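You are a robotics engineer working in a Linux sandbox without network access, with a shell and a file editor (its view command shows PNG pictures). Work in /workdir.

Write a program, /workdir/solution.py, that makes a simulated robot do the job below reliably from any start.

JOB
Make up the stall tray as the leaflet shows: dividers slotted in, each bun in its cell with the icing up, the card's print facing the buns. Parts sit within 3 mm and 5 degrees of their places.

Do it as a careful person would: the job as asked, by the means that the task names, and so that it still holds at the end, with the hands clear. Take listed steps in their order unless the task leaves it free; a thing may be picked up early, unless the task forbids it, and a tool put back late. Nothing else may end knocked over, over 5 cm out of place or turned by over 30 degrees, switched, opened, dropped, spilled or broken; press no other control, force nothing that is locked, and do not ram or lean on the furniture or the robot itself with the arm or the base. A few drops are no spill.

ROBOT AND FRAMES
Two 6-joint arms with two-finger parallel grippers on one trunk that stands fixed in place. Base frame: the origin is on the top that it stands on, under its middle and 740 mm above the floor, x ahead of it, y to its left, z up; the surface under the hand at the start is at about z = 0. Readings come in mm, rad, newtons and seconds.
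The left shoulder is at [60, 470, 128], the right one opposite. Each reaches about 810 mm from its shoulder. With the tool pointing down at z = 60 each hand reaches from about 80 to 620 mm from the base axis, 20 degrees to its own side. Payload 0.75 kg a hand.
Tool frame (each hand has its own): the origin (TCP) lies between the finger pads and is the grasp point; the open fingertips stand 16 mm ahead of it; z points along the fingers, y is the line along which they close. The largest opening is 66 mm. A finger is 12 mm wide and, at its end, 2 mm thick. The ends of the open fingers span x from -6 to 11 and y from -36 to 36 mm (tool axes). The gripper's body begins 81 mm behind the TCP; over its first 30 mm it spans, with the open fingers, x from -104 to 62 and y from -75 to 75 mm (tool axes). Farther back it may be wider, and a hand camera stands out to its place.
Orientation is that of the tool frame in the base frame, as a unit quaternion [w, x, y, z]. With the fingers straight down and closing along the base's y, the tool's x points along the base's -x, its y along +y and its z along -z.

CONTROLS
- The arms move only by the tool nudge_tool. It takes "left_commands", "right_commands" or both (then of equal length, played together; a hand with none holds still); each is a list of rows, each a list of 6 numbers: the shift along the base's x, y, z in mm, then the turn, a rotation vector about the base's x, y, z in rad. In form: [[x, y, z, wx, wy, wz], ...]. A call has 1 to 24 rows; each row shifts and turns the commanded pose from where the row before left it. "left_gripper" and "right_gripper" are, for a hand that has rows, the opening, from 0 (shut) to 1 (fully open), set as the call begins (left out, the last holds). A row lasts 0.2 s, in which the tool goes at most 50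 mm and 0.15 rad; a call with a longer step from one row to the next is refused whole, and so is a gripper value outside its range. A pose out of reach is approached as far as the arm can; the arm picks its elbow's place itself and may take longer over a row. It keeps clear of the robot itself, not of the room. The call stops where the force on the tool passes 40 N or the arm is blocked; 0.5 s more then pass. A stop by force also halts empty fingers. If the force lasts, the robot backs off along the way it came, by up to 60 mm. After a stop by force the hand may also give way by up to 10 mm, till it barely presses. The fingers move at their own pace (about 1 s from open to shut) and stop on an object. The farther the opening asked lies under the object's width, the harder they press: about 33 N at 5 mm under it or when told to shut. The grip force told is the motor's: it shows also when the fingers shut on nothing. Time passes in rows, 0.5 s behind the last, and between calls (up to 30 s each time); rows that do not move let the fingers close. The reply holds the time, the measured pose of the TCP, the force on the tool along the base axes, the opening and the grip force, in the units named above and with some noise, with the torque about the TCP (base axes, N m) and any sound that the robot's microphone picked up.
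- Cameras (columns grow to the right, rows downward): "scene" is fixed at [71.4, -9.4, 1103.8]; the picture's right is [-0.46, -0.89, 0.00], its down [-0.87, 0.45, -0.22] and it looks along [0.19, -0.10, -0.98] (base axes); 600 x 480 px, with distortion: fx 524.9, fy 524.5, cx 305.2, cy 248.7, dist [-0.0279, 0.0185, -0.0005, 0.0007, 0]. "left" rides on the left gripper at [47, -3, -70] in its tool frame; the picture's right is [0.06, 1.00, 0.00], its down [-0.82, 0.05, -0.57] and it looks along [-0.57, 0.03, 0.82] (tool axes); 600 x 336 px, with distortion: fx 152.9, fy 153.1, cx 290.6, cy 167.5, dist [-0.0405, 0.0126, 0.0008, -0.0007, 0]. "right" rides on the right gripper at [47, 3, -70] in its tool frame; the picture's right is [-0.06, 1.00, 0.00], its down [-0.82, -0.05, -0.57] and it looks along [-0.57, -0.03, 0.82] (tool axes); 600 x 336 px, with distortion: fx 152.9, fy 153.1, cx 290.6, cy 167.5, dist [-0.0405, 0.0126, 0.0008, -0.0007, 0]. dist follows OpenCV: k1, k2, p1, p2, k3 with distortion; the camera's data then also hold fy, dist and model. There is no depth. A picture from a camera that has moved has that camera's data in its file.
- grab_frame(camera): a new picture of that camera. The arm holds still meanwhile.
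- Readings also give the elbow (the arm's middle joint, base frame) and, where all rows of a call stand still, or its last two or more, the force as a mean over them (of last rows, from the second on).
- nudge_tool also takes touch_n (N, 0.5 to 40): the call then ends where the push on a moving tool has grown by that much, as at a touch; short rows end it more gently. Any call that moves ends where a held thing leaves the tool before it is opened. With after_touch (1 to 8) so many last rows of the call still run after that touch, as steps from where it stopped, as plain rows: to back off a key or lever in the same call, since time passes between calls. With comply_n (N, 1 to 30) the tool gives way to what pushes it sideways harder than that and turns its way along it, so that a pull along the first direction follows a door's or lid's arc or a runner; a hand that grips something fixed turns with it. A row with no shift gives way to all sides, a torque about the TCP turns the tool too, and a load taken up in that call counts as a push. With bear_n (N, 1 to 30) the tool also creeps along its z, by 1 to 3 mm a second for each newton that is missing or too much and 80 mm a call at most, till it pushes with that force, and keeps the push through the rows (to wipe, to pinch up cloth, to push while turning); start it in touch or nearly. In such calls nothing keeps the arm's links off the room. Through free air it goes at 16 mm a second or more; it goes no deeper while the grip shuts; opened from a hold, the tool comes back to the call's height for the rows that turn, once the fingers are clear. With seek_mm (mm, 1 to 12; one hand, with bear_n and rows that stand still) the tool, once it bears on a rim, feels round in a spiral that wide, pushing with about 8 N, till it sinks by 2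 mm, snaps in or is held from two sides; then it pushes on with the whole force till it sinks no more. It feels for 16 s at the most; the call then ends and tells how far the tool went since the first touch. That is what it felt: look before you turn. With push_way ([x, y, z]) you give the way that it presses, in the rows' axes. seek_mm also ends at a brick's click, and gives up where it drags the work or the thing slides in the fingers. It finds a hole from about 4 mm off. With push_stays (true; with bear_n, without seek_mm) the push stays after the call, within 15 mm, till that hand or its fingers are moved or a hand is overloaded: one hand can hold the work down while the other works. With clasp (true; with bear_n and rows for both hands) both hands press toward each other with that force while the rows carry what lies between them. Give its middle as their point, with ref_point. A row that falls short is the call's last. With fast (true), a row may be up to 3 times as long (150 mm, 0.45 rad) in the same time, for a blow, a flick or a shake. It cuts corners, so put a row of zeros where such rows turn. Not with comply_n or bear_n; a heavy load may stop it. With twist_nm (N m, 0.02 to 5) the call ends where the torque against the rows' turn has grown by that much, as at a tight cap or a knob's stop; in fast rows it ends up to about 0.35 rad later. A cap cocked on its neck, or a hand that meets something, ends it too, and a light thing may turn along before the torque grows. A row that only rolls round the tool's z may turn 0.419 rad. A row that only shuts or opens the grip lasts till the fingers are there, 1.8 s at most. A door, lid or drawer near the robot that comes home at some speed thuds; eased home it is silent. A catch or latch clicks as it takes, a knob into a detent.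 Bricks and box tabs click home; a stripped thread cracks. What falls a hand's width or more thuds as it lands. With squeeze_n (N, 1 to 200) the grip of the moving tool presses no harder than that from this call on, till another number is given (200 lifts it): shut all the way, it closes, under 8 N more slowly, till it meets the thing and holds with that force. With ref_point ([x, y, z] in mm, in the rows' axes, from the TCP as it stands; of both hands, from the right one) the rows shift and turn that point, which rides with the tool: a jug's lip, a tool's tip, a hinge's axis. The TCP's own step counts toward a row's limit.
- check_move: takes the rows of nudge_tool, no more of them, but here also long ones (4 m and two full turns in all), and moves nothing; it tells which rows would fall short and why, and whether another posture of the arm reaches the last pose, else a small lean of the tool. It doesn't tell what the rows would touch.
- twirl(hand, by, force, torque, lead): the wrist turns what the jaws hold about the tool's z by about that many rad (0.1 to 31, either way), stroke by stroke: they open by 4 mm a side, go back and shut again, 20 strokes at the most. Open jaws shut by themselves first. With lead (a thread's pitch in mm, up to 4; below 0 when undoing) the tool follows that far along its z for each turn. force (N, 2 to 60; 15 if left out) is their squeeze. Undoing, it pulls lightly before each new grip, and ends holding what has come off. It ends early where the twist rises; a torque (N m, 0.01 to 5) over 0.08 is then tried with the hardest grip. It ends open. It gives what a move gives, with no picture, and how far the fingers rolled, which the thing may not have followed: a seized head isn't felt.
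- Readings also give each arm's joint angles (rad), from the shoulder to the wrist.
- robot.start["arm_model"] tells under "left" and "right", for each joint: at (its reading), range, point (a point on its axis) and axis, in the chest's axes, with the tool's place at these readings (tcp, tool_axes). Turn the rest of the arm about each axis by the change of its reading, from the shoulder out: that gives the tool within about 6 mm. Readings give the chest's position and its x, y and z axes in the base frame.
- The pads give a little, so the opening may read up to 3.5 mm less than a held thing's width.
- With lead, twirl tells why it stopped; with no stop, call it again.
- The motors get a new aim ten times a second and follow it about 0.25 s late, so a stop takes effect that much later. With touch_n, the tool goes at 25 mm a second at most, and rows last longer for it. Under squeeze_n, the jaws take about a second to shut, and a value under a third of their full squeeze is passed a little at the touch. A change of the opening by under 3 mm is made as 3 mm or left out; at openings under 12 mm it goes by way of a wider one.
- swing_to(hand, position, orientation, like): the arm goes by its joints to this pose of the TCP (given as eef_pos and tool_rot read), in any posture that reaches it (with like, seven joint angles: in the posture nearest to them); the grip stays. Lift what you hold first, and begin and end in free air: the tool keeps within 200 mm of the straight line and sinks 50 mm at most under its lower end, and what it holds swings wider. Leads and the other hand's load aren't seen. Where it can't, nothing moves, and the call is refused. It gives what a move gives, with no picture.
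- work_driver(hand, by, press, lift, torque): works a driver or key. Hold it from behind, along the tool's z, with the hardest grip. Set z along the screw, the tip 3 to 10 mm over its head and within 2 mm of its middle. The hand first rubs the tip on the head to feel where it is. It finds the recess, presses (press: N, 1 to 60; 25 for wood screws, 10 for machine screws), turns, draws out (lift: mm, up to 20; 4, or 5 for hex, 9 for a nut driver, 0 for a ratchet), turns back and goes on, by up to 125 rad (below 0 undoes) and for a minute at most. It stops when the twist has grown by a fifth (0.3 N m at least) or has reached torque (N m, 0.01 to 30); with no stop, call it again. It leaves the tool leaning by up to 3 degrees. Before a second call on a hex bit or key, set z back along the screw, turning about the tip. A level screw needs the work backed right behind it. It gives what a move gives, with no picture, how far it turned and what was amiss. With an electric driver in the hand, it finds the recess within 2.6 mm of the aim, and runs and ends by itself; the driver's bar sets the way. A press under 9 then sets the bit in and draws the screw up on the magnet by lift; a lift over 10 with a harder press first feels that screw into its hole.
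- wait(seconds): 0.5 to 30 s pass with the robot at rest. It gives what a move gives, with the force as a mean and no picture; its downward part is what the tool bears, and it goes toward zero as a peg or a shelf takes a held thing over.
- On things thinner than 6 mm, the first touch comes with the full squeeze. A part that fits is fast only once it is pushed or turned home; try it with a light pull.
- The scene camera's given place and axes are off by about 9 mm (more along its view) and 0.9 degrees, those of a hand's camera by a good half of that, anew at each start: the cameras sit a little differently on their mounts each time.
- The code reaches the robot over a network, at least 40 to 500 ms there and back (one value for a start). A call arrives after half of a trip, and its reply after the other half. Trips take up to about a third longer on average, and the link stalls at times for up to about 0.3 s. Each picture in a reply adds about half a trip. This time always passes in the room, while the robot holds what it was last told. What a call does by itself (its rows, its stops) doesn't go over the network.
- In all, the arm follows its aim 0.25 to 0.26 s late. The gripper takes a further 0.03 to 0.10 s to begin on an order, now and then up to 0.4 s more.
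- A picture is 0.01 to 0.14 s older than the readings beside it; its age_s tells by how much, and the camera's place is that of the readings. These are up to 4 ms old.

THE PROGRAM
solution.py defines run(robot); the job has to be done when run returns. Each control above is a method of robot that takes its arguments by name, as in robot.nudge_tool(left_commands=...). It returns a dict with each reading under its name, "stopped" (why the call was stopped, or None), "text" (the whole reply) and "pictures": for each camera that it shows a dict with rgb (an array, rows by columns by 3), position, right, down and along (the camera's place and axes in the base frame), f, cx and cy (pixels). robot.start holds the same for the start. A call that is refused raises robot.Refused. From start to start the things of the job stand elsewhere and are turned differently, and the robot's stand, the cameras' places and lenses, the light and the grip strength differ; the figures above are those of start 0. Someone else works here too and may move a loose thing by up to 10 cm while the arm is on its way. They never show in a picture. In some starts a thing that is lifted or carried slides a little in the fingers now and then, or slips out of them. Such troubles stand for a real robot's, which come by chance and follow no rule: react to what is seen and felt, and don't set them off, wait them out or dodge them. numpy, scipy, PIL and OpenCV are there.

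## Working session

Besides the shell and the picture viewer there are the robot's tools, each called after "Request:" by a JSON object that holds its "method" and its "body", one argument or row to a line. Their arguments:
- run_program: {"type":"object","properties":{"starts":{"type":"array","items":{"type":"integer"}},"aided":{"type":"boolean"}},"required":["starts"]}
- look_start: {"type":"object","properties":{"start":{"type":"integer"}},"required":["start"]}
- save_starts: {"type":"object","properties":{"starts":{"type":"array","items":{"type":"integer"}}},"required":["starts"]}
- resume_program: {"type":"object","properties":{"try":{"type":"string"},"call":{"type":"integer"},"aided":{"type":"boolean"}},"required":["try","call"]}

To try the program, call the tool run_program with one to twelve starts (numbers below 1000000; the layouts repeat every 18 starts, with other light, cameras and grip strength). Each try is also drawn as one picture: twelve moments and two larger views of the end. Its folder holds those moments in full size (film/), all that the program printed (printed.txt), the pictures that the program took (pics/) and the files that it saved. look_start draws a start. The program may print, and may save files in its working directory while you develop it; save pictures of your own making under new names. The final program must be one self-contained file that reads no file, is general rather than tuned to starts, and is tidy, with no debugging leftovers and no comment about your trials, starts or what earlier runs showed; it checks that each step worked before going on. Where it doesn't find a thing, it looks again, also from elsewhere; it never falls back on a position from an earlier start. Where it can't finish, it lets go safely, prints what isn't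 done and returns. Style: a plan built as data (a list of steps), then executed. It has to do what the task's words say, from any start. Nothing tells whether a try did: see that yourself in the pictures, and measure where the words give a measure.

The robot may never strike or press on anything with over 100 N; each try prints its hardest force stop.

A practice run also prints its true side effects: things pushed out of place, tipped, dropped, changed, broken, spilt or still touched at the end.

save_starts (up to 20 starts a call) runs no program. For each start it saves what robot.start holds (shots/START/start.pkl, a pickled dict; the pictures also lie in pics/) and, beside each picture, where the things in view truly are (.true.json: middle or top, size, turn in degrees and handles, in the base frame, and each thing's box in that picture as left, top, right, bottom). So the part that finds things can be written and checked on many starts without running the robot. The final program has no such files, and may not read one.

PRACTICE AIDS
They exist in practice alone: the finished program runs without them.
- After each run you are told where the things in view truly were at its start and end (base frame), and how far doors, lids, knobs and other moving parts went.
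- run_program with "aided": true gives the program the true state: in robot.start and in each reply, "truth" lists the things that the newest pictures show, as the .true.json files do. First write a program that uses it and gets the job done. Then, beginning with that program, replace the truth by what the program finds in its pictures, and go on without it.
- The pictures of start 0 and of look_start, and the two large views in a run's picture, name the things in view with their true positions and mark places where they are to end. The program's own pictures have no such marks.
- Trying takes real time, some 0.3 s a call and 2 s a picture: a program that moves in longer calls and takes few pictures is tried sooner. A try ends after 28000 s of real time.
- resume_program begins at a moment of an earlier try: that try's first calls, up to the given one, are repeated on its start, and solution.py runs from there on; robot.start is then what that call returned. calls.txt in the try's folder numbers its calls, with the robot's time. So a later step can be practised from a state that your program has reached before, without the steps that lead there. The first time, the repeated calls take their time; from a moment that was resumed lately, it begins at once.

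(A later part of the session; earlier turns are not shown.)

```bash
cd /workdir && cat src/c_vision.py src/d_arm.py
```

```text
# ---------------------------------------------------------------- fitting shapes to pictures

WIDE = ((14, 6), (8, 3), (4, 1.5), (2.5, 0.7), (2, 0.45))
NEAR = ((6, 2.5), (3, 1.2), (2, 0.6), (2, 0.45))


class View:
    """A picture with its lens, the camera's pose as told, and a mask of what the robot does not hide."""

    def __init__(self, camera, picture):
        self.camera, self.image = camera, picture["rgb"].astype(np.float32)
        self.focal = np.array([picture["f"], picture.get("fy", picture["f"])])
        self.centre = np.array([picture["cx"], picture["cy"]])
        self.dist = np.array(picture.get("dist", np.zeros(5)), float)
        U, _, V = np.linalg.svd(np.array([picture["right"], picture["down"], picture["along"]]).T)
        self.told = pose(picture["position"], U @ V)
        self.free = np.ones(self.image.shape[:2], np.uint8)

    def project(self, P):
        z = np.maximum(P[..., 2], 1e-3)
        x, y = np.clip(P[..., 0] / z, -2.6, 2.6), np.clip(P[..., 1] / z, -2.6, 2.6)
        k1, k2, p1, p2, k3 = self.dist
        r2 = x * x + y * y
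        g = 1 + r2 * (k1 + r2 * (k2 + r2 * k3))
        return np.stack([x * g + 2 * p1 * x * y + p2 * (r2 + 2 * x * x),
                         y * g + 2 * p2 * x * y + p1 * (r2 + 2 * y * y)], -1) * self.focal + self.centre

    def covers(self, P):
        """Whether points, in the camera's frame, lie in the picture."""
        uv = self.project(P)
        ahead = (P[..., 2] > 15) & (np.hypot(P[..., 0], P[..., 1]) < 1.9 * P[..., 2])
        return ahead & ((uv > 2.5) & (uv < np.array(self.free.shape[::-1]) - 3.5)).all(-1)

    def shows(self, P):
        """Whether such points lie in the part of the picture that the robot does not hide."""
        seen = self.covers(P)
        u, v = np.round(self.project(P[seen])).astype(int).T
        seen[seen] = self.free[v, u] > 0
        return seen

    def hide(self, P, margin):
        """Masks out the convex hull of points in the camera's frame."""
        P = P[P[:, 2] > 3]
        if len(P) > 2:
            hull = cv2.convexHull(np.round(self.project(P)).astype(np.int32))
            cv2.fillConvexPoly(self.free, hull, 0)
            cv2.polylines(self.free, [hull], True, 0, 2 * margin + 1)

    def colours(self, uv):
        uv = uv.astype(np.float32)
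        return cv2.remap(self.image, uv[..., 0], uv[..., 1], cv2.INTER_LINEAR, borderMode=cv2.BORDER_REPLICATE)

    def steps(self, shape, uv, normal, wanted, reach):
        """Offsets along the normals, and how strongly the shape's edge shows there (0 to 1)."""
        s = np.arange(-reach - 2, reach + 2.1, 0.5)
        line, along = uv[:, None] + s[:, None] * normal[:, None], (normal @ [[0, -1], [1, 0]])[:, None]
        size, strength = shape.judge(sum(self.colours(line + k * along) for k in (-1, 0, 1)) / 3, wanted)
        a, b, c = size[:, :-2], size[:, 1:-1], size[:, 2:]
        peak = (b > a) & (b >= c) & (b > 0)
        return s[4:-4] + 0.25 * (c - a) / np.maximum(2 * b - a - c, 1e-6) * peak, strength[:, 1:-1] * peak


class Fit:
    """The pose T of a shape in a camera's frame, drawn from a guess onto the edges in the picture.

    doubt is the covariance of the guess and info what the picture tells, both in the shape's own frame;
    score (0 to 1) is how much of the outline was found."""

    def __init__(self, view, shape, guess, doubt, others=(), stages=WIDE, start=None):
        self.T = guess if start is None else start
        prior = np.linalg.inv(doubt)
        for reach, sigma in stages:
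            self.points, normal, wanted, edge = shape.outline(view, self.T, others)
            self.count, self.score, self.info = len(edge), 0.0, np.zeros((6, 6))
            if self.count < 8:
                self.found = np.zeros(self.count)
                return
            origin = view.project(apply(self.T, self.points))
            offset, strength = view.steps(shape, origin, normal, wanted, reach)
            crowd = 1 + np.bincount(edge)[edge] / 15
            for _ in range(6):
                P = apply(self.T, self.points)
                uv = view.project(P)
                G = np.stack([((view.project(P + 0.01 * e) - uv) * normal).sum(1) for e in self.T[:3, :3].T], 1) * 100
                J = np.c_[G, np.cross(self.points, G)]
                miss = offset - ((uv - origin) * normal).sum(1)[:, None]
                likely = strength * np.exp(-0.5 * (miss / sigma) ** 2)
                total = likely.sum(1)
                self.found = total / (total + 0.15)
                weighted = J.T * (self.found / sigma ** 2 / crowd)
                self.info = weighted @ J
                pull = weighted @ ((likely * miss).sum(1) / (total + 1e-9)) - prior @ untwist(inv(guess) @ self.T)
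                self.T = self.T @ twist(np.linalg.solve(self.info + prior, pull))
            plain = np.clip(np.abs(wanted).max(1) / 0.4, 0.15, 1)
            self.score = float(self.found @ plain / plain.sum())


def best_fit(view, shape, guess, doubt, others=(), good=0.72):
    """A fit from the guess and, if that is not good, from starts all over its doubt till a fair one comes again."""
    loose = 4 * doubt + spread(3, 3, 3, 0.02, 0.02, 0.02)
    best, again = Fit(view, shape, guess, loose, others, NEAR), 0
    starts = np.random.default_rng(0).normal(size=(24, 6)) @ np.linalg.cholesky(doubt).T * 1.3
    for start in [np.zeros(6), *starts]:
        if best.score > good - 0.05 * again:
            break
        fit = Fit(view, shape, guess, loose, others, WIDE, guess @ twist(start))
        same = np.linalg.norm(gap(fit.T, best.T)[:3]) < 1.5
        if fit.score > best.score and fit.count > 0.5 * best.count:
            best, again = fit, again * same
        again += same
    return best


class Strip:
    """A plate between the fingers, which their camera sees edge on: a thin ridge of few tints, with steps at corners.

    rim is the plane, in the plate's frame, under which its ends are hidden in their slots."""

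    STEP = 0.1 * DEG
    RAYS = np.arange(-850, 850) * STEP
    SEARCH = (((18, 12, 50 * DEG), (49, 19, 147), 4.5), ((1.5, 2, 1.2 * DEG), (31, 21, 25), 1.7))
    PIECES, RIDGE, WIDTH, UNLIKE = 8, 0.25, 25, 55

    def __init__(self, view, shape, T, rim):
        def sample(aside):
            return np.log(view.colours(view.project(apply(T, P + aside[..., None] * EY))).mean(0) + 12)

        self.eye, self.rim, half = inv(T)[:3, 3] * [1, 0, 1], rim, shape.bounds[1, 1]
        self.corners = np.array([a for a, b in shape.edges if abs(a[1] - b[1]) > 1]) * [1, 0, 1]
        self.open = shape.cast(self.eye, self.corners - self.eye)[0] > 0.995
        ways = np.c_[np.sin(self.RAYS), 0 * self.RAYS, -np.cos(self.RAYS)]
        depth = shape.cast(self.eye, ways)[0]
        hit = np.isfinite(depth)
        P = self.eye + ways * np.interp(self.RAYS, self.RAYS[hit], depth[hit])[:, None]
        seen, beside = view.covers(apply(T, P)), half + np.outer([2, 3], apply(T, P)[:, 2] / view.focal[0])
        colour = sample(np.outer([-0.4, 0, 0.4], half))
        ridge = np.min([np.linalg.norm(colour - sample(way * beside), axis=1) for way in (1, -1)], axis=0)
        tint = colour @ [[-1, 1], [2, -1], [-1, 0]]
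        pieces = [i for i in np.array_split(np.flatnonzero(hit & seen), self.PIECES) if np.median(ridge[i]) > self.RIDGE]
        tints = np.array([np.median(tint[i], axis=0) for i in (hit & seen, *pieces)])
        unlike = np.linalg.norm(tint[:, None] - tints, axis=-1).min(1)
        odds = np.clip(2 * np.log(20 * ridge + 0.4) - self.UNLIKE * unlike + 0.5, -3, 3) * seen
        before, after = (np.roll(ndimage.uniform_filter1d(ramp(odds, -3, 3), 11), shift) for shift in (11, -11))
        sharp, broad = (ndimage.gaussian_filter1d(colour, sigma, axis=0, order=1) for sigma in (2, 10))
        size = np.linalg.norm(sharp, axis=1) - np.linalg.norm(broad, axis=1)
        steps = ramp(size, 0.008, 0.04) * (size == ndimage.maximum_filter1d(size, 7)) * seen
        self.marks = steps * [150 * after * (1.1 - before), 150 * before * (1.1 - after),
                              20 + 40 * np.minimum(before, after)]
        self.area = np.cumsum(odds) / 20

    def merit(self, moves, pad, blur):
        """The log odds of moves of the plate in its own plane: along x and z, and a turn about the pad."""
        begins, ends, inner = np.log1p(blur * ndimage.gaussian_filter1d(self.marks, blur))
        x, _, z = (self.corners - pad).T[:, :, None]
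        cos, sin = np.cos(moves[:, 2]), np.sin(moves[:, 2])
        x, z = cos * x + sin * z + moves[:, 0] + pad[0], cos * z - sin * x + moves[:, 1] + pad[2]
        sunk = np.clip(-self.rim[0] * x - self.rim[2] * z - self.rim[3], 0, RIM - FLOOR) * (self.corners[:, 2:] == 0)
        angle = np.arctan2(x + sunk * sin - self.eye[0], self.eye[2] - z - sunk * cos)
        ray = np.clip(np.round((angle - self.RAYS[0]) / self.STEP).astype(int), 0, len(self.RAYS) - 1)
        others, each = ray[self.open], np.arange(len(moves))
        merit = (inner[others] * (others > ray.min(0) + 8) * (others < ray.max(0) - 8)).sum(0)
        for corner, odds in ((ray.argmin(0), begins - self.area), (ray.argmax(0), ends + self.area)):
            vague = ndimage.maximum_filter1d(odds, self.WIDTH)
            merit += np.where(sunk[corner, each] > 2, vague[ray[corner, each]], odds[ray[corner, each]])
        return merit

    def slide(self, pad, guesses):
        """The likeliest move of the plate. Each guess is a move, its spread, and how rare it is (in log odds)."""
        best = np.array([0, -4.0, 0])
        for reach, counts, blur in self.SEARCH:
            ticks = map(np.linspace, np.negative(reach), reach, counts)
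            moves = best + np.stack(np.meshgrid(*ticks), -1).reshape(-1, 3)
            prior = [-(((moves - middle) / sigma) ** 2).sum(1) / 2 - np.log(np.prod(sigma)) - rarity
                     for middle, sigma, rarity in guesses]
            best = moves[np.argmax(self.merit(moves, pad, blur) + np.max(prior, axis=0))]
        return best


class TopView:
    """A picture laid out on a level plane; shade is the log of its colours over the bare table's there."""

    STEP = 3.0
    XY = np.stack(np.meshgrid(np.arange(-60, 820, STEP), np.arange(-820, 900, STEP), indexing="ij"), -1)

    def __init__(self, view, eye, z):
        x, y = self.XY.transpose(2, 0, 1)
        P = apply(inv(eye), np.stack([x, y, np.full_like(x, z)], -1))
        self.seen, colour = view.shows(P), np.log(view.colours(view.project(P)) + 4)
        bench = self.seen & (x > 0) & (x < 480) & (np.abs(y) < 620) & (np.ptp(colour, axis=-1) < 0.3)
        bench &= colour.min(-1) > 3.6
        x, y = np.clip(x, 0, 520) / 300 - 1, np.clip(y, -620, 620) / 500
        terms = np.stack([x ** 0, x, y, x * x, x * y, y * y], -1)
        A, b = np.vstack([terms[bench], np.eye(6)[:1]])[::-7], np.vstack([colour[bench], np.log(TABLE_COLOUR)])[::-7]
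        left = b - np.median(b, axis=0)
        for scale in (0.3, 0.15, 0.1, 0.06):
            weighted = A.T / (1 + (left ** 2).sum(1) / (3 * scale ** 2)) ** 2
            table = np.linalg.solve(weighted @ A + np.diag([0, 3, 3, 6, 6, 6]), weighted @ b)
            left = b - A @ table
        self.shade = colour - terms @ table

    def peaks(self, marks, kernel, size, yaws, least, apart, most):
        """The poses at which a kernel, a function of x and y that reaches as far as size, meets the marks best."""
        n = int(size / self.STEP) + 1
        offsets = np.stack(np.meshgrid(*[np.arange(-n, n + 1) * self.STEP] * 2, indexing="ij"), -1)
        evidence, maps = np.where(self.seen, marks - 0.4, 0).astype(np.float32), []
        for yaw in yaws:
            weights = kernel(*(offsets @ rot(EZ * yaw)[:2, :2]).transpose(2, 0, 1)).astype(np.float32)
            best = np.maximum(0.6 * weights, -0.4 * weights).sum()
            maps.append(cv2.filter2D(evidence, -1, weights / best, borderType=cv2.BORDER_CONSTANT))
        merit, turn, poses = np.max(maps, 0), np.argmax(maps, 0), []
        while len(poses) < most and merit.max() > least:
            i, j = np.unravel_index(merit.argmax(), merit.shape)
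            poses.append(flat(*self.XY[i, j], 0, yaws[turn[i, j]]))
            cv2.circle(merit, (int(j), int(i)), int(apart / self.STEP), -1.0, -1)
        return poses

    def wood(self):
        r, g, b = self.shade.transpose(2, 0, 1)
        return ramp(r - g, 0.08, 0.23) * ramp(r - b, 0.12, 0.32) * (r < 0.7)

    def fixtures(self):
        """Poses of wooden rectangles of about the size of the tray and the stand."""
        def kernel(x, y):
            out = np.maximum(np.abs(x) - 152, np.abs(y) - 85)
            return np.select([out < -15, out < 0, out < 15], [0.5, 2.0, -2.0], 0)
        return self.peaks(self.wood(), kernel, 195, np.arange(0, 180, 3) * DEG, 0.15, 100, 3)

    def leaflets(self):
        """Poses of the feet of the white boards, with x pointing behind them."""
        def kernel(x, y):
            behind = np.select([np.abs(y) < 210, np.abs(y) < 240], [1.0, -1.0], 0) * ((x > 0) & (x < 45))
            return behind - 2.0 * ((x > -20) & (x <= 0) & (np.abs(y) < 210))
        white = cv2.morphologyEx(ramp(self.shade[..., :2].min(-1), 0.08, 0.25), cv2.MORPH_CLOSE, np.ones((9, 9)))
        return self.peaks(white, kernel, 250, np.arange(-24, 25, 2) * DEG, 0.3, 380, 3)

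    def buns(self, shape):
        """Poses of round patches of a bun's icing and crust."""
        def kernel(x, y):
            return np.select([np.hypot(x, y) < r for r in (21, 30, 39)], [1.0, 0.0, -0.35], 0)
        icing, crust = likeness(self.shade, shape.icing, shape.slack), likeness(self.shade, CRUST, (1.0, 0.25, 0.7))
        return self.peaks(icing + 0.5 * crust, kernel, 39, [0.0], 0.4, 45, 6)

    def strips(self, shape):
        """Poses of straight strips of light wood that are as long as a divider."""
        def kernel(x, y):
            beyond, aside = np.abs(x) - shape.bounds[1, 0], np.abs(y)
            return np.select([(beyond < 0) & (aside < 4), (beyond < 6) & (aside < 17), (beyond < 20) & (aside < 24)],
                             [1.0, 0.0, -0.3], 0)
        r, g, b = self.shade.transpose(2, 0, 1)
        marks = ramp(g - b, 0.1, 0.25) * ramp(2 * g - r - b, -0.05, 0.08) * (r - g > 0.04) * (g - b < 1.1)
        return self.peaks(marks, kernel, shape.bounds[1, 0] + 24, np.arange(0, 180, 2) * DEG, 0.3, 25, 3)

    def bare(self):
        grey = (np.ptp(self.shade, axis=-1) < 0.14) & (self.shade.max(-1) < 0.22) & (self.shade.min(-1) > -0.6)
        return grey & self.seen


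# ---------------------------------------------------------------- the arms
# Joints: waist, shoulder, elbow, forearm roll, wrist, tool roll.

UPPER_ARM, FOREARM, HAND = (59.4, 0.0, 300.0), 300.0, 200.0
LOWEST = np.array([-2.9, -1.7, 0.55, -1.5, 0.2, -2.97])
HIGHEST = np.array([2.9, 1.15, 2.95, 1.5, 2.12, 2.97])
FULL_OPENING = 66.0
TIP, PAD = np.array([[3.0, 0.0, 16.0], [3.0, 0.0, 9.0]])
MOUNTS = {"left": twist([47.2051, -2.9418, -70.0181, -0.49, -0.461, 1.4597]),
          "right": twist([47.208, 2.6684, -70.0647, -0.4685, -0.4974, 1.5745])}
HOUSING = np.vstack([box_points(box, 22) for box in ((-40, 62, -75, 75, -125, -81), (-106, -40, -28, 28, -160, -81),
                                                     (-38, 38, -42, 42, -230, -125))])


def finger_points(opening):
    """Points on both fingers, in the tool frame."""
    z = np.array([16, 11, 5, -3, -12, -22, -32, -44, -58, -70, -80])
    back, front = np.interp(z, (-58, 16), (-30, -3)), np.interp(z, (-50, -28, 16), (27, 17, 9))
    inner, outer = np.interp(z, (-55, 16), (7, 0)), np.interp(z, (-50, -28, 10, 16), (29, 21, 3.5, 2))
    P = np.vstack([np.c_[x, y + opening / 2, z] for x in np.linspace(back, front, 4) for y in (inner, outer)])
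    return np.vstack([P, P * [1, -1, 1]])


def tool_pose(p, heading, lean=0.0):
    """The tool at p, pointing down and by lean toward the heading, its camera looking that way."""
    return pose(p, rot(EZ * heading) @ rot(EY * (np.pi - lean)))


class Arm:
    """One arm, in terms of its readings. Its soft joints are led by their sag and friction."""

    def __init__(self, robot, side):
        self.robot, self.side, self.mount = robot, side, MOUNTS[side]
        self.shoulder = np.add(robot.start["arm_model"][side]["point"][1], robot.start["chest position"])
        self.trim, self.aim = np.zeros((2, 6)), None
        self.read(robot.start)

    def links(self, q):
        """Poses of the elbow, the wrist and the tool."""
        elbow = pose(self.shoulder, rot(EZ * q[0]) @ rot(EY * q[1])) @ pose(UPPER_ARM, rot(EY * q[2]) @ rot(EZ * q[3]))
        wrist = elbow @ pose(EZ * FOREARM, rot(EY * q[4]) @ rot(EZ * q[5]))
        return elbow, wrist, wrist @ pose(EZ * HAND)

    def forward(self, q):
        return self.links(q)[2]

    def inverse(self, T):
        x, y, z = T[:3, 3] - HAND * T[:3, 2] - self.shoulder
        upper, crook = np.linalg.norm(UPPER_ARM), np.arctan2(UPPER_ARM[0], UPPER_ARM[2])
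        bend = np.arccos(np.clip((x * x + y * y + z * z - upper ** 2 - FOREARM ** 2) / (2 * upper * FOREARM), -1, 1))
        tip = np.arctan2(np.hypot(x, y), z) - np.arctan2(FOREARM * np.sin(bend), upper + FOREARM * np.cos(bend))
        waist = np.arctan2(y, x)
        M = (rot(EZ * waist) @ rot(EY * (tip + bend))).T @ T[:3, :3]
        return np.array([waist, tip - crook, bend + crook, np.arctan2(M[1, 2], M[0, 2]),
                         np.arccos(np.clip(M[2, 2], -1, 1)), np.arctan2(M[2, 1], -M[2, 0])])

    def read(self, reply):
        self.q = self.inverse(pose(reply[self.side + "_eef_pos"], quat_to_rot(reply[self.side + "_tool_rot"])))
        self.opening, self.angles = reply[self.side + "_opening"], list(reply[self.side + "_joint angles"])

    def lead(self, q, way):
        """The joint aim that has the arm at q while its joints run the given ways (-1 to 1)."""
        sag = np.array([0, -16 * np.sin(q[1] + 0.2) - 10 * np.sin(q[1] + q[2]), -8, 0, 0, 0])
        friction = np.array([2, 11 + 0.38 * abs(sag[1]), 9, 4, 5, 2.5])
        return q + (sag + way * friction) / 1000 + self.trim[0] + way * self.trim[1]

    def take_charge(self):
        """Sets the aim to where the arm stands, for when it is not known where the aim lies."""
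        self.aim = self.forward(self.lead(self.q, 0))
        w = rotvec(self.aim[:3, :3])
        half = np.linalg.norm(w) / 2
        self.read(self.robot.swing_to(hand=self.side, position=self.aim[:3, 3].tolist(), like=self.angles,
                                      orientation=[np.cos(half), *(unit(w) * np.sin(half))]))

    def send(self, aims, **options):
        """Runs the commanded pose through the aims."""
        rows = []
        for aim in aims:
            step = gap(aim, self.aim)
            parts = int(max(np.linalg.norm(step[:3]) / 48, np.linalg.norm(step[3:]) / 0.145)) + 1
            rows, self.aim = rows + [(step / parts).tolist()] * parts, aim
        for chunk in np.array_split(rows, (len(rows) + 23) // 24):
            reply = self.robot.nudge_tool(**{self.side + "_commands": chunk.tolist()}, **options)
            self.read(reply)
            reason = reply["stopped"] or next((key for key in reply if "out of reach" in key), None)
            if reason:
                self.take_charge()
                raise Trouble(f"the {self.side} arm was stopped: {reason}")

    def follow(self, path, rest=True, **options):
        """Leads the joints along a path, a row for each point; at rest the lead is taken off so that they stay."""
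        aims, way = [], np.zeros(6)
        for q, step in zip(path, np.diff(np.vstack([self.q, path]), axis=0)):
            way = np.clip(way + step / 0.0006, -1, 1)
            aims.append(self.forward(self.lead(q, way)))
        self.send(aims + ([aims[-1]] * 2 + [self.forward(self.lead(path[-1], 0))] if rest else []), **options)
        return way

    def reach(self, path, **options):
        """Follows a path through free air and learns from where the joints end."""
        way = self.follow(path, **options)
        short = np.clip(path[-1] - self.q, -0.008, 0.008) * (np.abs(way) == 1)
        self.trim = np.clip(self.trim + 0.3 * np.array([short, short * way]), -0.008, 0.008)

    def set_opening(self, opening, **options):
        self.send([self.aim], **{self.side + "_gripper": float(np.clip(opening / FULL_OPENING, 0, 1))}, **options)


class Belief:
    """A Kalman filter over the errors of both arms and the scene camera and the places of tray and stand.

    An arm has six joint offsets, two joints' give under its weight, and the shift and turn of its hand."""

    SLOTS = {"left": np.r_[0:14], "right": np.r_[14:28], "scene": np.r_[28:34], "tray": np.r_[34:37],
             "stand": np.r_[37:40]}
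    SCATTER = {"hand": spread(0.5, 0.5, 0.5, *[0.15 * DEG] * 3), "scene": spread(6, 6, 25, 0.03, 0.03, 0.6 * DEG)}

    def __init__(self, arms):
        arm = [*np.array([1.2, 1.5, 1.5, 2.5, 2, 2, 0.4, 0.4]) * DEG, 1, 1, 1, *[0.4 * DEG] * 3]
        self.arms, self.x = arms, np.zeros(40)
        self.P = spread(*arm, *arm, 6, 6, 9, *[0.6 * DEG] * 3, *[1.0] * 6)

    @staticmethod
    def _offsets(e, q):
        return e[:6] + [0, e[6] * np.sin(q[1] + 0.2), e[7] * np.sin(q[1] + q[2]), 0, 0, 0]

    def tool(self, arm, q=None, x=None):
        """Where the tool truly is at the readings q."""
        q, e = arm.q if q is None else q, (self.x if x is None else x)[self.SLOTS[arm.side]]
        return arm.forward(q + self._offsets(e, q)) @ twist(e[8:])

    def joints(self, arm, T):
        """The readings at which the tool truly is at T."""
        e = self.x[self.SLOTS[arm.side]]
        q = arm.inverse(T @ inv(twist(e[8:])))
        return q - self._offsets(e, q - e[:6])

    def eye(self, view, x=None):
        if view.camera == "scene":
            return view.told @ twist((self.x if x is None else x)[self.SLOTS["scene"]])
        arm = self.arms[view.camera]
        return self.tool(arm, arm.inverse(view.told @ inv(MOUNTS[arm.side])), x) @ arm.mount

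    def place(self, name, x=None):
        px, py, yaw = (self.x if x is None else x)[self.SLOTS[name]]
        return flat(px, py, 0, yaw)

    def put(self, name, T):
        i = self.SLOTS[name]
        self.x[i], self.P[i], self.P[:, i] = (T[0, 3], T[1, 3], yaw_of(T)), 0, 0
        self.loosen(name, 25, 4 * DEG)

    def loosen(self, name, shift, turn):
        i = self.SLOTS[name]
        self.P[np.ix_(i, i)] += spread(shift, shift, turn)

    def _linear(self, view, name, x, around):
        """How the thing's pose in the camera differs from around, and how that changes with the state."""
        def miss(x):
            return untwist(inv(self.eye(view, x) @ around) @ self.place(name, x))
        base, J = miss(x), np.zeros((6, len(x)))
        for i in np.r_[self.SLOTS[view.camera], self.SLOTS[name]]:
            J[:, i] = (miss(x + 1e-5 * np.eye(len(x))[i]) - base) / 1e-5
        return base, J

    def scatter(self, view):
        return self.SCATTER["scene" if view.camera == "scene" else "hand"]

    def expect(self, view, name):
        """The pose in which the camera should see the thing, and its covariance."""
        guess = inv(self.eye(view)) @ self.place(name)
        J = self._linear(view, name, self.x, guess)[1]
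        return guess, J @ self.P @ J.T + self.scatter(view)

    def learn(self, view, name, fit):
        """Takes in a fit. Gives the thing's pose as this picture has it, which holds best close to this posture."""
        noise = np.linalg.inv(fit.info + 1e-6 * np.eye(6)) + self.scatter(view)
        guess, doubt = self.expect(view, name)
        miss = untwist(inv(guess) @ fit.T)
        if miss @ np.linalg.solve(doubt + noise, miss) > 25:
            self.loosen(name, 25, 4 * DEG)
        x = self.x
        for _ in range(4):
            miss, J = self._linear(view, name, x, fit.T)
            gain = np.linalg.solve(J @ self.P @ J.T + noise, J @ self.P).T
            x = self.x + gain @ (J @ (x - self.x) - miss)
        keep = np.eye(len(x)) - gain @ J
        self.x, self.P = x, keep @ self.P @ keep.T + gain @ noise @ gain.T
        guess = inv(self.eye(view)) @ self.place(name)
        pull = fit.info @ untwist(inv(guess) @ fit.T)
        return self.place(name) @ twist(np.linalg.solve(fit.info + np.linalg.inv(self.scatter(view)), pull))


def paced(arm, corners, speed):
    """Joint rows along straight joint moves between the corners, eased in and out; speed in mm a row."""
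    fine = np.vstack([corners[:1], *(np.linspace(a, b, 7)[1:] for a, b in zip(corners[:-1], corners[1:]))])
    poses = [arm.forward(q) for q in fine]
    steps = np.array([gap(b, a) for a, b in zip(poses[:-1], poses[1:])])
    rows = np.r_[0, np.cumsum(np.maximum(np.linalg.norm(steps[:, :3], axis=1),
                                         300 * np.linalg.norm(steps[:, 3:], axis=1)) / speed + 1e-6)]
    pace = np.r_[0.4, 0.8, np.ones(max(int(np.ceil(rows[-1] - 2.3)), 0)), 0.7, 0.3, 0.1]
    when = np.cumsum(pace) / pace.sum() * rows[-1]
    return np.array([np.interp(when, rows, joint) for joint in fine.T]).T
```

```bash
cd /workdir && cat src/e_bench.py src/f_motion.py
```

```text
# ---------------------------------------------------------------- what stands where

POLE = Solid([(-50, 50, -50, 50, 0, 90), (-100, 25, -25, 25, 0, 600)], [], [TABLE_COLOUR] * 6)
PLINTH = Solid([(-200, 105, -105, 105, 0, 22), (-70, 70, -70, 70, 0, 170)], [], [TABLE_COLOUR] * 6)
BOARD = Solid([(-4, 170, -214, 214, -12, 302)], [], [TABLE_COLOUR] * 6)
CLUTTER_HEIGHT, SWING = 100.0, 35 * DEG
BUN_DOUBT = spread(8, 8, 3, 0.001, 0.001, 0.001)
PUSHED = spread(9, 9, 2, 0.01, 0.01, 0.03)
BALL = np.array([[x, y, z] for x in (-1, 0, 1) for y in (-1, 0, 1) for z in (-1, 0, 1)], float)


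class Part:
    """A loose thing: what it is on (table, stand, tray or a hand) and its pose there.

    A thing that is "lost" keeps the pose at which it was last known, if there is one. home is what it was last
    taken from, with its pose there; gripped_at is its pose as the fingers shut, and slid how it has moved since."""

    def __init__(self, name, shape, on, at):
        self.name, self.shape, self.on, self.at = name, shape, on, at
        self.home, self.gripped_at, self.slid = (on, at), None, np.zeros(3)
        self.hull = shape.skin[::37] if isinstance(shape, Dome) else box_points(shape.bounds.T, 12)


class Bench:
    """The robot's picture of the work table, kept up from its cameras."""

    def __init__(self, robot):
        self.robot, self.arms = robot, {side: Arm(robot, side) for side in MOUNTS}
        self.belief, self.found, self.leaflets = Belief(self.arms), set(), []
        self.parts = [Part("long divider", LONG, "stand", flat(0, 60, 6)),
                      Part("card", CARD, "stand", flat(90, -19.5, 6))]
        self.parts += [Part("short divider", SHORT, "stand", flat(-70, y, 6)) for y in (20, -20, -60)]
        self.parts += [Part(name, shape, "lost", None) for name, shape in BUNS.items() for _ in range(2)]
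        self.charted, self.to_clutter = np.zeros(TopView.XY.shape[:2], bool), None

    def frame(self, name):
        if name in self.arms:
            return self.belief.tool(self.arms[name])
        return np.eye(4) if name in ("table", "lost") else self.belief.place(name)

    def where(self, part):
        return self.frame(part.on) @ part.at

    def on(self, name):
        return [part for part in self.parts if part.on == name]

    def lose(self, part):
        part.on, part.at = "lost", self.where(part)

    def load(self, arm):
        """Sets of points on what the hand holds, and on a plate also as it would hang after a swing in the fingers."""
        sets = [apply(part.at, part.hull) for part in self.on(arm.side)]
        for P in [P for P, part in zip(sets, self.on(arm.side)) if isinstance(part.shape, Solid)]:
            sets.append(PAD + (P - PAD) @ rot(EY * np.sign(P[:, 0].mean() - PAD[0]) * SWING))
        return sets

    def bodies(self, but=()):
        """The kit as placed shapes, but for the given parts and all that is on the given carriers."""
        fixtures = [(shape, self.frame(name)) for name, shape in (("tray", TRAY), ("stand", STAND))
                    if name in self.found and name not in but]
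        carriers = [name for name in ("table", *self.found, *self.arms) if name not in but]
        return fixtures + [(part.shape, self.where(part)) for part in self.parts
                           if part.on in carriers and part not in but]

    def ground(self, P, but):
        """The height of the table or the kit under each of the points."""
        above = P.mean(0) * [1, 1, 0] + 1e5 * EZ
        return np.maximum(1e5 * (1 - cast_rays(self.bodies([*but, *self.arms]), above, P * [1, 1, 0] - above)[0]), 0)

    def limbs(self, arm):
        """Sets of points whose hulls cover the arm."""
        elbow, wrist, _ = arm.links(arm.q)
        joints, tool = [arm.shoulder * [1, 1, 0], arm.shoulder, elbow[:3, 3], wrist[:3, 3]], self.frame(arm.side)
        return ([np.vstack([a + 55 * unit(BALL), b + 55 * unit(BALL)]) for a, b in zip(joints[:-1], joints[1:])]
                + [apply(tool, HOUSING), apply(tool, finger_points(arm.opening))])

    def look(self, camera):
        view = View(camera, self.robot.grab_frame(camera=camera)["pictures"][camera])
        if camera in self.arms:
            self.arms[camera].q = self.arms[camera].inverse(view.told @ inv(MOUNTS[camera]))
        self.mask(view)
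        return view

    def mask(self, view):
        view.free[:] = 1
        back = inv(self.belief.eye(view))
        for arm in self.arms.values():
            if arm.side == view.camera:
                for hull in Fingers(arm.opening).hulls:
                    view.hide(apply(inv(arm.mount), hull), 2)
            else:
                for limb in self.limbs(arm):
                    view.hide(apply(back, limb), 3)

    def find_fingers(self, view):
        """Learns how the camera sits on its hand from the fingers in its picture; tells whether they were found."""
        arm, told = self.arms[view.camera], inv(MOUNTS[view.camera])
        view.free[:], carry = 1, adjoint(inv(told))
        doubt, fingers = carry @ spread(3, 3, 6, *[0.35 * DEG] * 3) @ carry.T, Fingers(arm.opening)
        fit = max((Fit(view, fingers, told, doubt, (), WIDE, pose(shift) @ told) for shift in
                   itertools.product((-6, -2, 2, 6), (-5, 0, 5), (-12, -6, 0, 6, 12))), key=lambda fit: fit.score)
        if fit.score > 0.56:
            arm.mount = inv(fit.T)
        self.mask(view)
        return fit.score > 0.56

    def fixture(self, name):
        plates, buns = ([(part.shape, part.at) for part in self.on(name) if isinstance(part.shape, kind)]
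                        for kind in (Solid, Dome))
        return Group([(TRAY if name == "tray" else STAND, np.eye(4)), *plates], buns)

    def others(self, view, but):
        back = inv(self.belief.eye(view))
        return [(shape, back @ T) for shape, T in self.bodies(but)]

    def sight(self, view, name):
        """The pose of the tray or stand as the picture has it, or None where it is not seen near its place."""
        shape, others = self.fixture(name), self.others(view, [name])
        guess, doubt = self.belief.expect(view, name)
        fit = best_fit(view, shape, guess, doubt, others, good=1.0 if view.camera == "scene" else 0.72)
        if fit.score < 0.5:
            fit = max(fit, best_fit(view, shape, guess, doubt + PUSHED, others), key=lambda fit: fit.score)
        enough = np.interp(self.belief.eye(view)[2, 3], (130, 200), (0.35, 0.5))
        return self.belief.learn(view, name, fit) if fit.score > enough and fit.count > 120 else None

    def see(self, view, name):
        T = self.sight(view, name)
        if T is None:
            raise Trouble(f"the {name} is not where it was")
        return T

    def search(self, view, name):
        """Looks for the tray or stand all over the picture; tells whether it was found."""
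        eye, fits = self.belief.eye(view), []
        for spot in TopView(view, eye, 18).fixtures():
            rivals = {(other, turn): Fit(view, self.fixture(other), inv(eye) @ spot @ flat(0, 0, 0, turn) @ flat(0, y),
                                         spread(12, 12, 8, 0.04, 0.04, 0.06))
                      for other, y in (("tray", -8), ("stand", 0)) for turn in (0, np.pi)}
            best, second = sorted(rivals, key=lambda key: -rivals[key].score)[:2]
            if best[0] == name and rivals[best].score > max(0.55, rivals[second].score + 0.04):
                fits.append(rivals[best])
        fits = [fit for fit in fits if fit.count > 120]
        if fits:
            self.belief.put(name, eye @ max(fits, key=lambda fit: fit.score).T)
            self.found.add(name)
        return bool(fits) and self.sight(view, name) is not None

    def find_leaflets(self, view):
        eye = self.belief.eye(view)
        for foot in TopView(view, eye, 0).leaflets():
            guess = inv(eye) @ foot @ LEAFLET_LEAN
            fit = best_fit(view, LEAFLET, guess, spread(10, 25, 5, 0.005, 0.01, 0.03), self.others(view, []))
            T = eye @ fit.T
            new = all(np.linalg.norm(gap(old, T)[:3]) > 250 for old in self.leaflets)
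            if new and fit.score > 0.75 and fit.count > 60 and abs(yaw_of(T)) < 25 * DEG:
                self.leaflets.append(T)

    def find_print(self, view):
        """Turns the card on the stand round, in thought, if its print proves to be on the other face."""
        for card in (part for part in self.on("stand") if part.shape is CARD and "stand" in self.found):
            T = inv(self.belief.eye(view)) @ self.where(card)
            P, facing = apply(T, [[x, 0, z] for x in range(-20, 21, 5) for z in range(30, 61, 5)]), inv(T)[:3, 3]
            if view.shows(P).all() and abs(unit(facing)[1]) > 0.25:
                _, green, blue = view.colours(view.project(P)[None])[0].T + 4
                if (np.median(green / blue) > 1.6) != (facing[1] < 0):
                    card.at = card.at @ flat(0, 0, 0, np.pi)

    def find_buns(self, view):
        """Brings the places of the loose buns up to date from all that the picture shows of them."""
        eye = self.belief.eye(view)
        top, boards = TopView(view, eye, 28), [(LEAFLET, inv(eye) @ T) for T in self.leaflets]
        for name, shape in BUNS.items():
            loose = [part for part in self.parts if part.name == name and part.on in ("table", "lost")]
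            known = [self.where(part)[:2, 3] for part in self.parts
                     if isinstance(part.shape, Dome) and part not in loose and part.on != "lost"]
            others, pairs = self.others(view, loose) + boards, []
            for spot in top.buns(shape) if loose else ():
                fit = Fit(view, shape, inv(eye) @ raised(spot, shape.HALF_HEIGHT), BUN_DOUBT, others, NEAR)
                ray = eye[:3, :3] @ fit.T[:3, 3]
                T = pose(eye[:3, 3] + ray * (shape.HALF_HEIGHT - eye[2, 3]) / ray[2])
                alone = all(np.linalg.norm(T[:2, 3] - xy) > 35 for xy in known)
                if fit.score > 0.52 and fit.count > 25 and alone and self.ground(T[None, :3, 3], loose)[0] == 0:
                    pairs += [(140 - fit.score if part.on == "lost" else np.linalg.norm(gap(T, part.at)[:2]), part, T)
                              for part in loose]
            while pairs and min(map(first, pairs)) < 140:
                _, part, T = min(pairs, key=first)
                part.on, part.at = "table", T
                pairs = [pair for pair in pairs if pair[1] is not part and pair[2] is not T]

    def chart(self, view):
        """Notes where the table is bare or bears the kit; on all the rest something may stand."""
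        self.charted |= TopView(view, self.belief.eye(view), 0).bare()
        ground = np.dstack([TopView.XY, np.zeros(self.charted.shape)])
        for shape, T in self.bodies(self.arms):
            self.charted |= box_distance(apply(inv(T), ground), *shape.bounds) < 40
        clutter = ndimage.binary_opening(~self.charted, np.ones((5, 5)))
        self.to_clutter = ndimage.distance_transform_edt(~clutter) * TopView.STEP

    def leeway(self, P):
        """Distance of points from where unknown things may stand."""
        cells = (P[:, :2] - TopView.XY[0, 0]).T / TopView.STEP
        aside = 0 if self.to_clutter is None else ndimage.map_coordinates(self.to_clutter, cells, order=0)
        above = P[:, 2] - CLUTTER_HEIGHT
        return np.where(aside == 0, above, np.hypot(aside, np.maximum(above, 0)))

    def clearance(self, P, but=(), floor=True):
        """Distance of points from the table and all that stands on it."""
        fixed = [(POLE, np.eye(4))] + [(PLINTH, flat(*arm.shoulder[:2])) for arm in self.arms.values()]
        room = P[:, 2].copy() if floor else np.full(len(P), np.inf)
        for shape, T in self.bodies(but) + fixed + [(BOARD, T) for T in self.leaflets]:
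            Q = apply(inv(T), P)
            rough = box_distance(Q, *shape.bounds)
            near = rough < 15
            rough[near] = shape.distance(Q[near])
            room = np.minimum(room, rough)
        return room

    def flesh(self, arm, q, opening, load):
        """Points on the forearm, the hand and its load, and how far the arm reaches out around each."""
        hand = np.vstack([HOUSING, finger_points(opening), *load])
        forearm = np.linspace(*[T[:3, 3] for T in arm.links(q)[:2]], 8)
        girth = np.r_[np.full(8, 45), np.full(len(HOUSING), 8), np.zeros(len(hand) - len(HOUSING))]
        return np.vstack([forearm, apply(self.belief.tool(arm, q), hand)]), girth

    def room(self, arm, postures, opening, load=(), but=(), wary=False):
        """How much room the arm and its load (sets of points in the tool frame) have in each of the postures.

        Wary, it also counts on unknown things, and on a bun anywhere on the table."""
        points, girths = zip(*(self.flesh(arm, q, opening, load) for q in postures))
        P = np.vstack(points)
        room = self.clearance(P, [*but, *self.arms])
        if wary:
            room = np.min([room, self.leeway(P), P[:, 2] - 2 * Dome.HALF_HEIGHT + 8], axis=0)
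        return (room.reshape(len(postures), -1) - girths[0]).min(1)

    def apart(self, arm, postures, opening, other, other_q, other_opening, load=()):
        """How much room the arm has in each of the postures beside the other arm."""
        P, girth = self.flesh(other, other_q, other_opening, self.load(other) if other_q is other.q else ())
        tree, room = spatial.cKDTree(P), []
        for q in postures:
            Q, own = self.flesh(arm, q, opening, load)
            distance, nearest = tree.query(Q, distance_upper_bound=130)
            room.append((np.minimum(distance, 130) - own - np.r_[girth, 0][nearest]).min())
        return np.array(room)


# ---------------------------------------------------------------- getting about

BRISK, STEADY, GENTLE = 40.0, 14.0, 5.0
MARGIN, HEADROOM = 20.0, 60.0
# Spots that a hand looks at in search of things: x, and y toward the hand's own side.
LOOKOUTS = ((340, 170), (260, 0), (400, 330), (380, -50), (300, 520), (120, 240), (560, 330), (480, 520))


def within(q, spare=0.0):
    return bool(np.all((q > LOWEST + spare) & (q < HIGHEST - spare)))


class Mover(Bench):
    """Moves the hands about the bench, in true poses."""

    def other(self, arm):
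        return next(other for other in self.arms.values() if other is not arm)

    def strain(self, arm, T, opening, but=(), above=45.0):
        """How awkward it is to bring the tool down to T: infinite where it is out of reach or there is no room."""
        postures = [self.belief.joints(arm, raised(T, height)) for height in (0, above)]
        if not all(within(q, 0.04) for q in postures):
            return np.inf
        room, q = self.room(arm, postures, opening, (), but).min(), postures[1]
        if room < 0:
            return np.inf
        return max(6 - room, 0) / 4 + 4 * max(0.9 - q[2], 0) + 4 * max(q[2] - 2.6, 0) + abs(q[3]) + 0.05 * abs(q[5])

    def route(self, arm, goal, opening, margin):
        """The corners of a way with a margin all along, out of a web of postures above and nearer the shoulder."""
        start, load, other = arm.q, self.load(arm), self.other(arm)

        def room(postures):
            return np.minimum(self.room(arm, postures, opening, load, wary=True),
                              self.apart(arm, postures, opening, other, other.q, other.opening, load))

        def distance(a, b):
            return np.linalg.norm((a - b) * [400, 400, 400, 150, 200, 150], axis=-1)

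        def clear(postures):
            need = np.min([slack + 0.2 * distance(postures, q) for q, slack in zip((start, goal), ends)], 0)
            return room(postures) > np.minimum(need, margin) - 2

        def passable(a, b):
            return clear(np.linspace(a, b, int(distance(a, b) / 25) + 3)[1:-1]).all()

        ends, nodes = room([start, goal]), []
        if passable(start, goal):
            return np.array([start, goal])
        for swing, roll in np.ndindex(3, 3):
            T = arm.forward(start + (goal - start) * np.r_[[swing] * 5, roll] / 2)
            outward = unit((T[:3, 3] - arm.shoulder) * [1, 1, 0])
            nodes += [arm.inverse(moved(T, lift * EZ - pull * outward))
                      for lift in (0, 25, 55, 100, 180) for pull in (0, 70, 160)]
        nodes = np.array([q for q in nodes if within(q)] + [start])
        nodes = np.vstack([start, goal, nodes[clear(nodes)]])
        cost, passed = distance(nodes[:, None], nodes[None]) + 30, set()
        cost[0, 1] = cost[1, 0] = 0
        for _ in range(250):
            before = csgraph.dijkstra(cost, indices=1, return_predecessors=True)[1]
            if before[0] < 0:
                break
            way = [0]
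            while way[-1] != 1:
                way.append(before[way[-1]])
            for a, b in zip(way[:-1], way[1:]):
                if (a, b) not in passed and not passable(nodes[a], nodes[b]):
                    cost[a, b] = cost[b, a] = 0
                    break
                passed.add((a, b))
            else:
                return nodes[way]
        if margin < 4:
            raise Trouble(f"the {arm.side} arm finds no free way")
        return self.route(arm, goal, opening, margin / 2)

    def travel(self, arm, T, opening=None):
        """Takes the tool to T round all that is known to stand about; an empty hand goes to the opening meanwhile."""
        goal = self.belief.joints(arm, T)
        if not within(goal):
            raise Trouble(f"the {arm.side} arm does not reach there")
        options = {} if opening is None else {arm.side + "_gripper": opening / FULL_OPENING}
        arm.reach(paced(arm, self.route(arm, goal, max(arm.opening, opening or 0), MARGIN), BRISK), **options)

    def line(self, arm, T, speed):
        """Joint rows that take the tool straight to T."""
        here = self.frame(arm.side)
        step = gap(T, here)
        shares = np.linspace(0, 1, int(np.linalg.norm(step[:3]) / 20) + 2)[1:]
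        corners = np.array([arm.q, *(self.belief.joints(arm, moved(here, share * step)) for share in shares)])
        if not within(corners[-1], -0.06):
            raise Trouble(f"the {arm.side} arm does not reach there")
        return paced(arm, corners, speed)

    def glide(self, arm, T, speed=STEADY):
        arm.reach(self.line(arm, T, speed))

    def settle(self, arm, T, point, slack):
        """Glides to T again and again till a point of the tool is within the slack, sideways and in height."""
        for _ in range(6):
            off = apply(self.frame(arm.side), point) - apply(T, point)
            if np.hypot(*off[:2]) < slack[0] and abs(off[2]) < slack[1]:
                break
            self.glide(arm, T, GENTLE)

    def rise(self, arm, height, speed=STEADY):
        self.glide(arm, raised(self.frame(arm.side), height), speed)

    def aloft(self, arm, T):
        """The tool pose T, raised till hand and load pass over the buns, or as far as the arm reaches."""
        lowest = apply(T, np.vstack([finger_points(arm.opening), *self.load(arm)]))[:, 2].min()
        poses = (raised(T, height) for height in np.arange(HEADROOM - lowest, 0, -10))
        return next((high for high in poses if within(self.belief.joints(arm, high), 0.03)), T)

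    def carry(self, arm, T):
        """Takes the load straight up and then across, to high above the tool pose T."""
        self.glide(arm, self.aloft(arm, self.frame(arm.side)))
        self.travel(arm, self.aloft(arm, T))

    def aside(self, arm):
        """The pose in which an arm waits at its own side: folded and high, or level and low with a load."""
        spot, load = arm.shoulder * [1, 1, 0] + 190 * EX, self.load(arm)
        for height in range(90, 290, 20) if load else ():
            T = tool_pose(spot + (70, 0, height), 0)
            if self.room(arm, [self.belief.joints(arm, T)], arm.opening, load, wary=True)[0] > MARGIN:
                return T
        return tool_pose(spot + 290 * EZ, 0)

    def parked(self, arm):
        return np.linalg.norm(gap(self.frame(arm.side), self.aside(arm))[:3]) < 60

    def park(self, arm):
        if not self.parked(arm):
            self.travel(arm, self.aside(arm))

    def withdraw(self):
        """From wherever the arms are: up, in toward the shoulders and round to the sides."""
        for arm in self.arms.values():
            arm.take_charge()
            here, parked = arm.forward(arm.q), arm.inverse(self.aside(arm))
            up = arm.inverse(raised(here, np.clip(290 - here[2, 3], 0, 70)))
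            corners = [arm.q, up if within(up, -0.15) else arm.q, np.r_[arm.q[0], parked[1:5], arm.q[5]], parked]
            arm.reach(paced(arm, np.array(corners), BRISK))

    def overlook(self, arm, x, y, height=230.0):
        """A picture from an empty hand that stands high and back from a spot on the table and looks at it."""
        way = np.array([x, y, 0]) - arm.shoulder * [1, 1, 0]
        span = np.linalg.norm(way)
        for reach in np.arange(np.clip(span - 110, 190, 480), 180, -40):
            lean = np.clip(np.arctan2(span - reach + 50, height + 70) - 15 * DEG, -10 * DEG, 35 * DEG)
            T = tool_pose(arm.shoulder * [1, 1, 0] + reach * unit(way) + height * EZ, np.arctan2(way[1], way[0]), lean)
            q = self.belief.joints(arm, T)
            if within(q) and self.room(arm, [q], FULL_OPENING)[0] > MARGIN:
                self.travel(arm, T, FULL_OPENING)
                break
        return self.look(arm.side)

    def find_fixtures(self, view):
        """Sights the tray and the stand, searching for each that is not at its place; gives those that were seen."""
        return {name for name in ("tray", "stand")
                if name in self.found and self.sight(view, name) is not None or self.search(view, name)}

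    def get_bearings(self):
        """Finds the tray, the stand and the leaflets, and learns how cameras and arms are off."""
        self.withdraw()
        views = [self.look("scene")]
        self.find_fixtures(views[0])
        self.find_leaflets(views[0])
        for arm in self.arms.values():
            side, fingers_found = np.sign(arm.shoulder[1]), False
            for x, y in LOOKOUTS[:4]:
                view = self.overlook(arm, x, side * y)
                fingers_found = fingers_found or self.find_fingers(view)
                if fingers_found:
                    views.append(view)
                    if ("stand" if side > 0 else "tray") in self.find_fixtures(view):
                        break
            if not fingers_found:
                raise Trouble(f"the {arm.side} camera does not show its fingers")
            self.park(arm)
        if len(self.found) < 2:
            raise Trouble("the tray or the stand was not found")
        self.leaflets.clear()
        for view in views:
            self.find_leaflets(view)
        for view in views:
            self.find_print(view)
            self.find_buns(view)
            self.chart(view)
```

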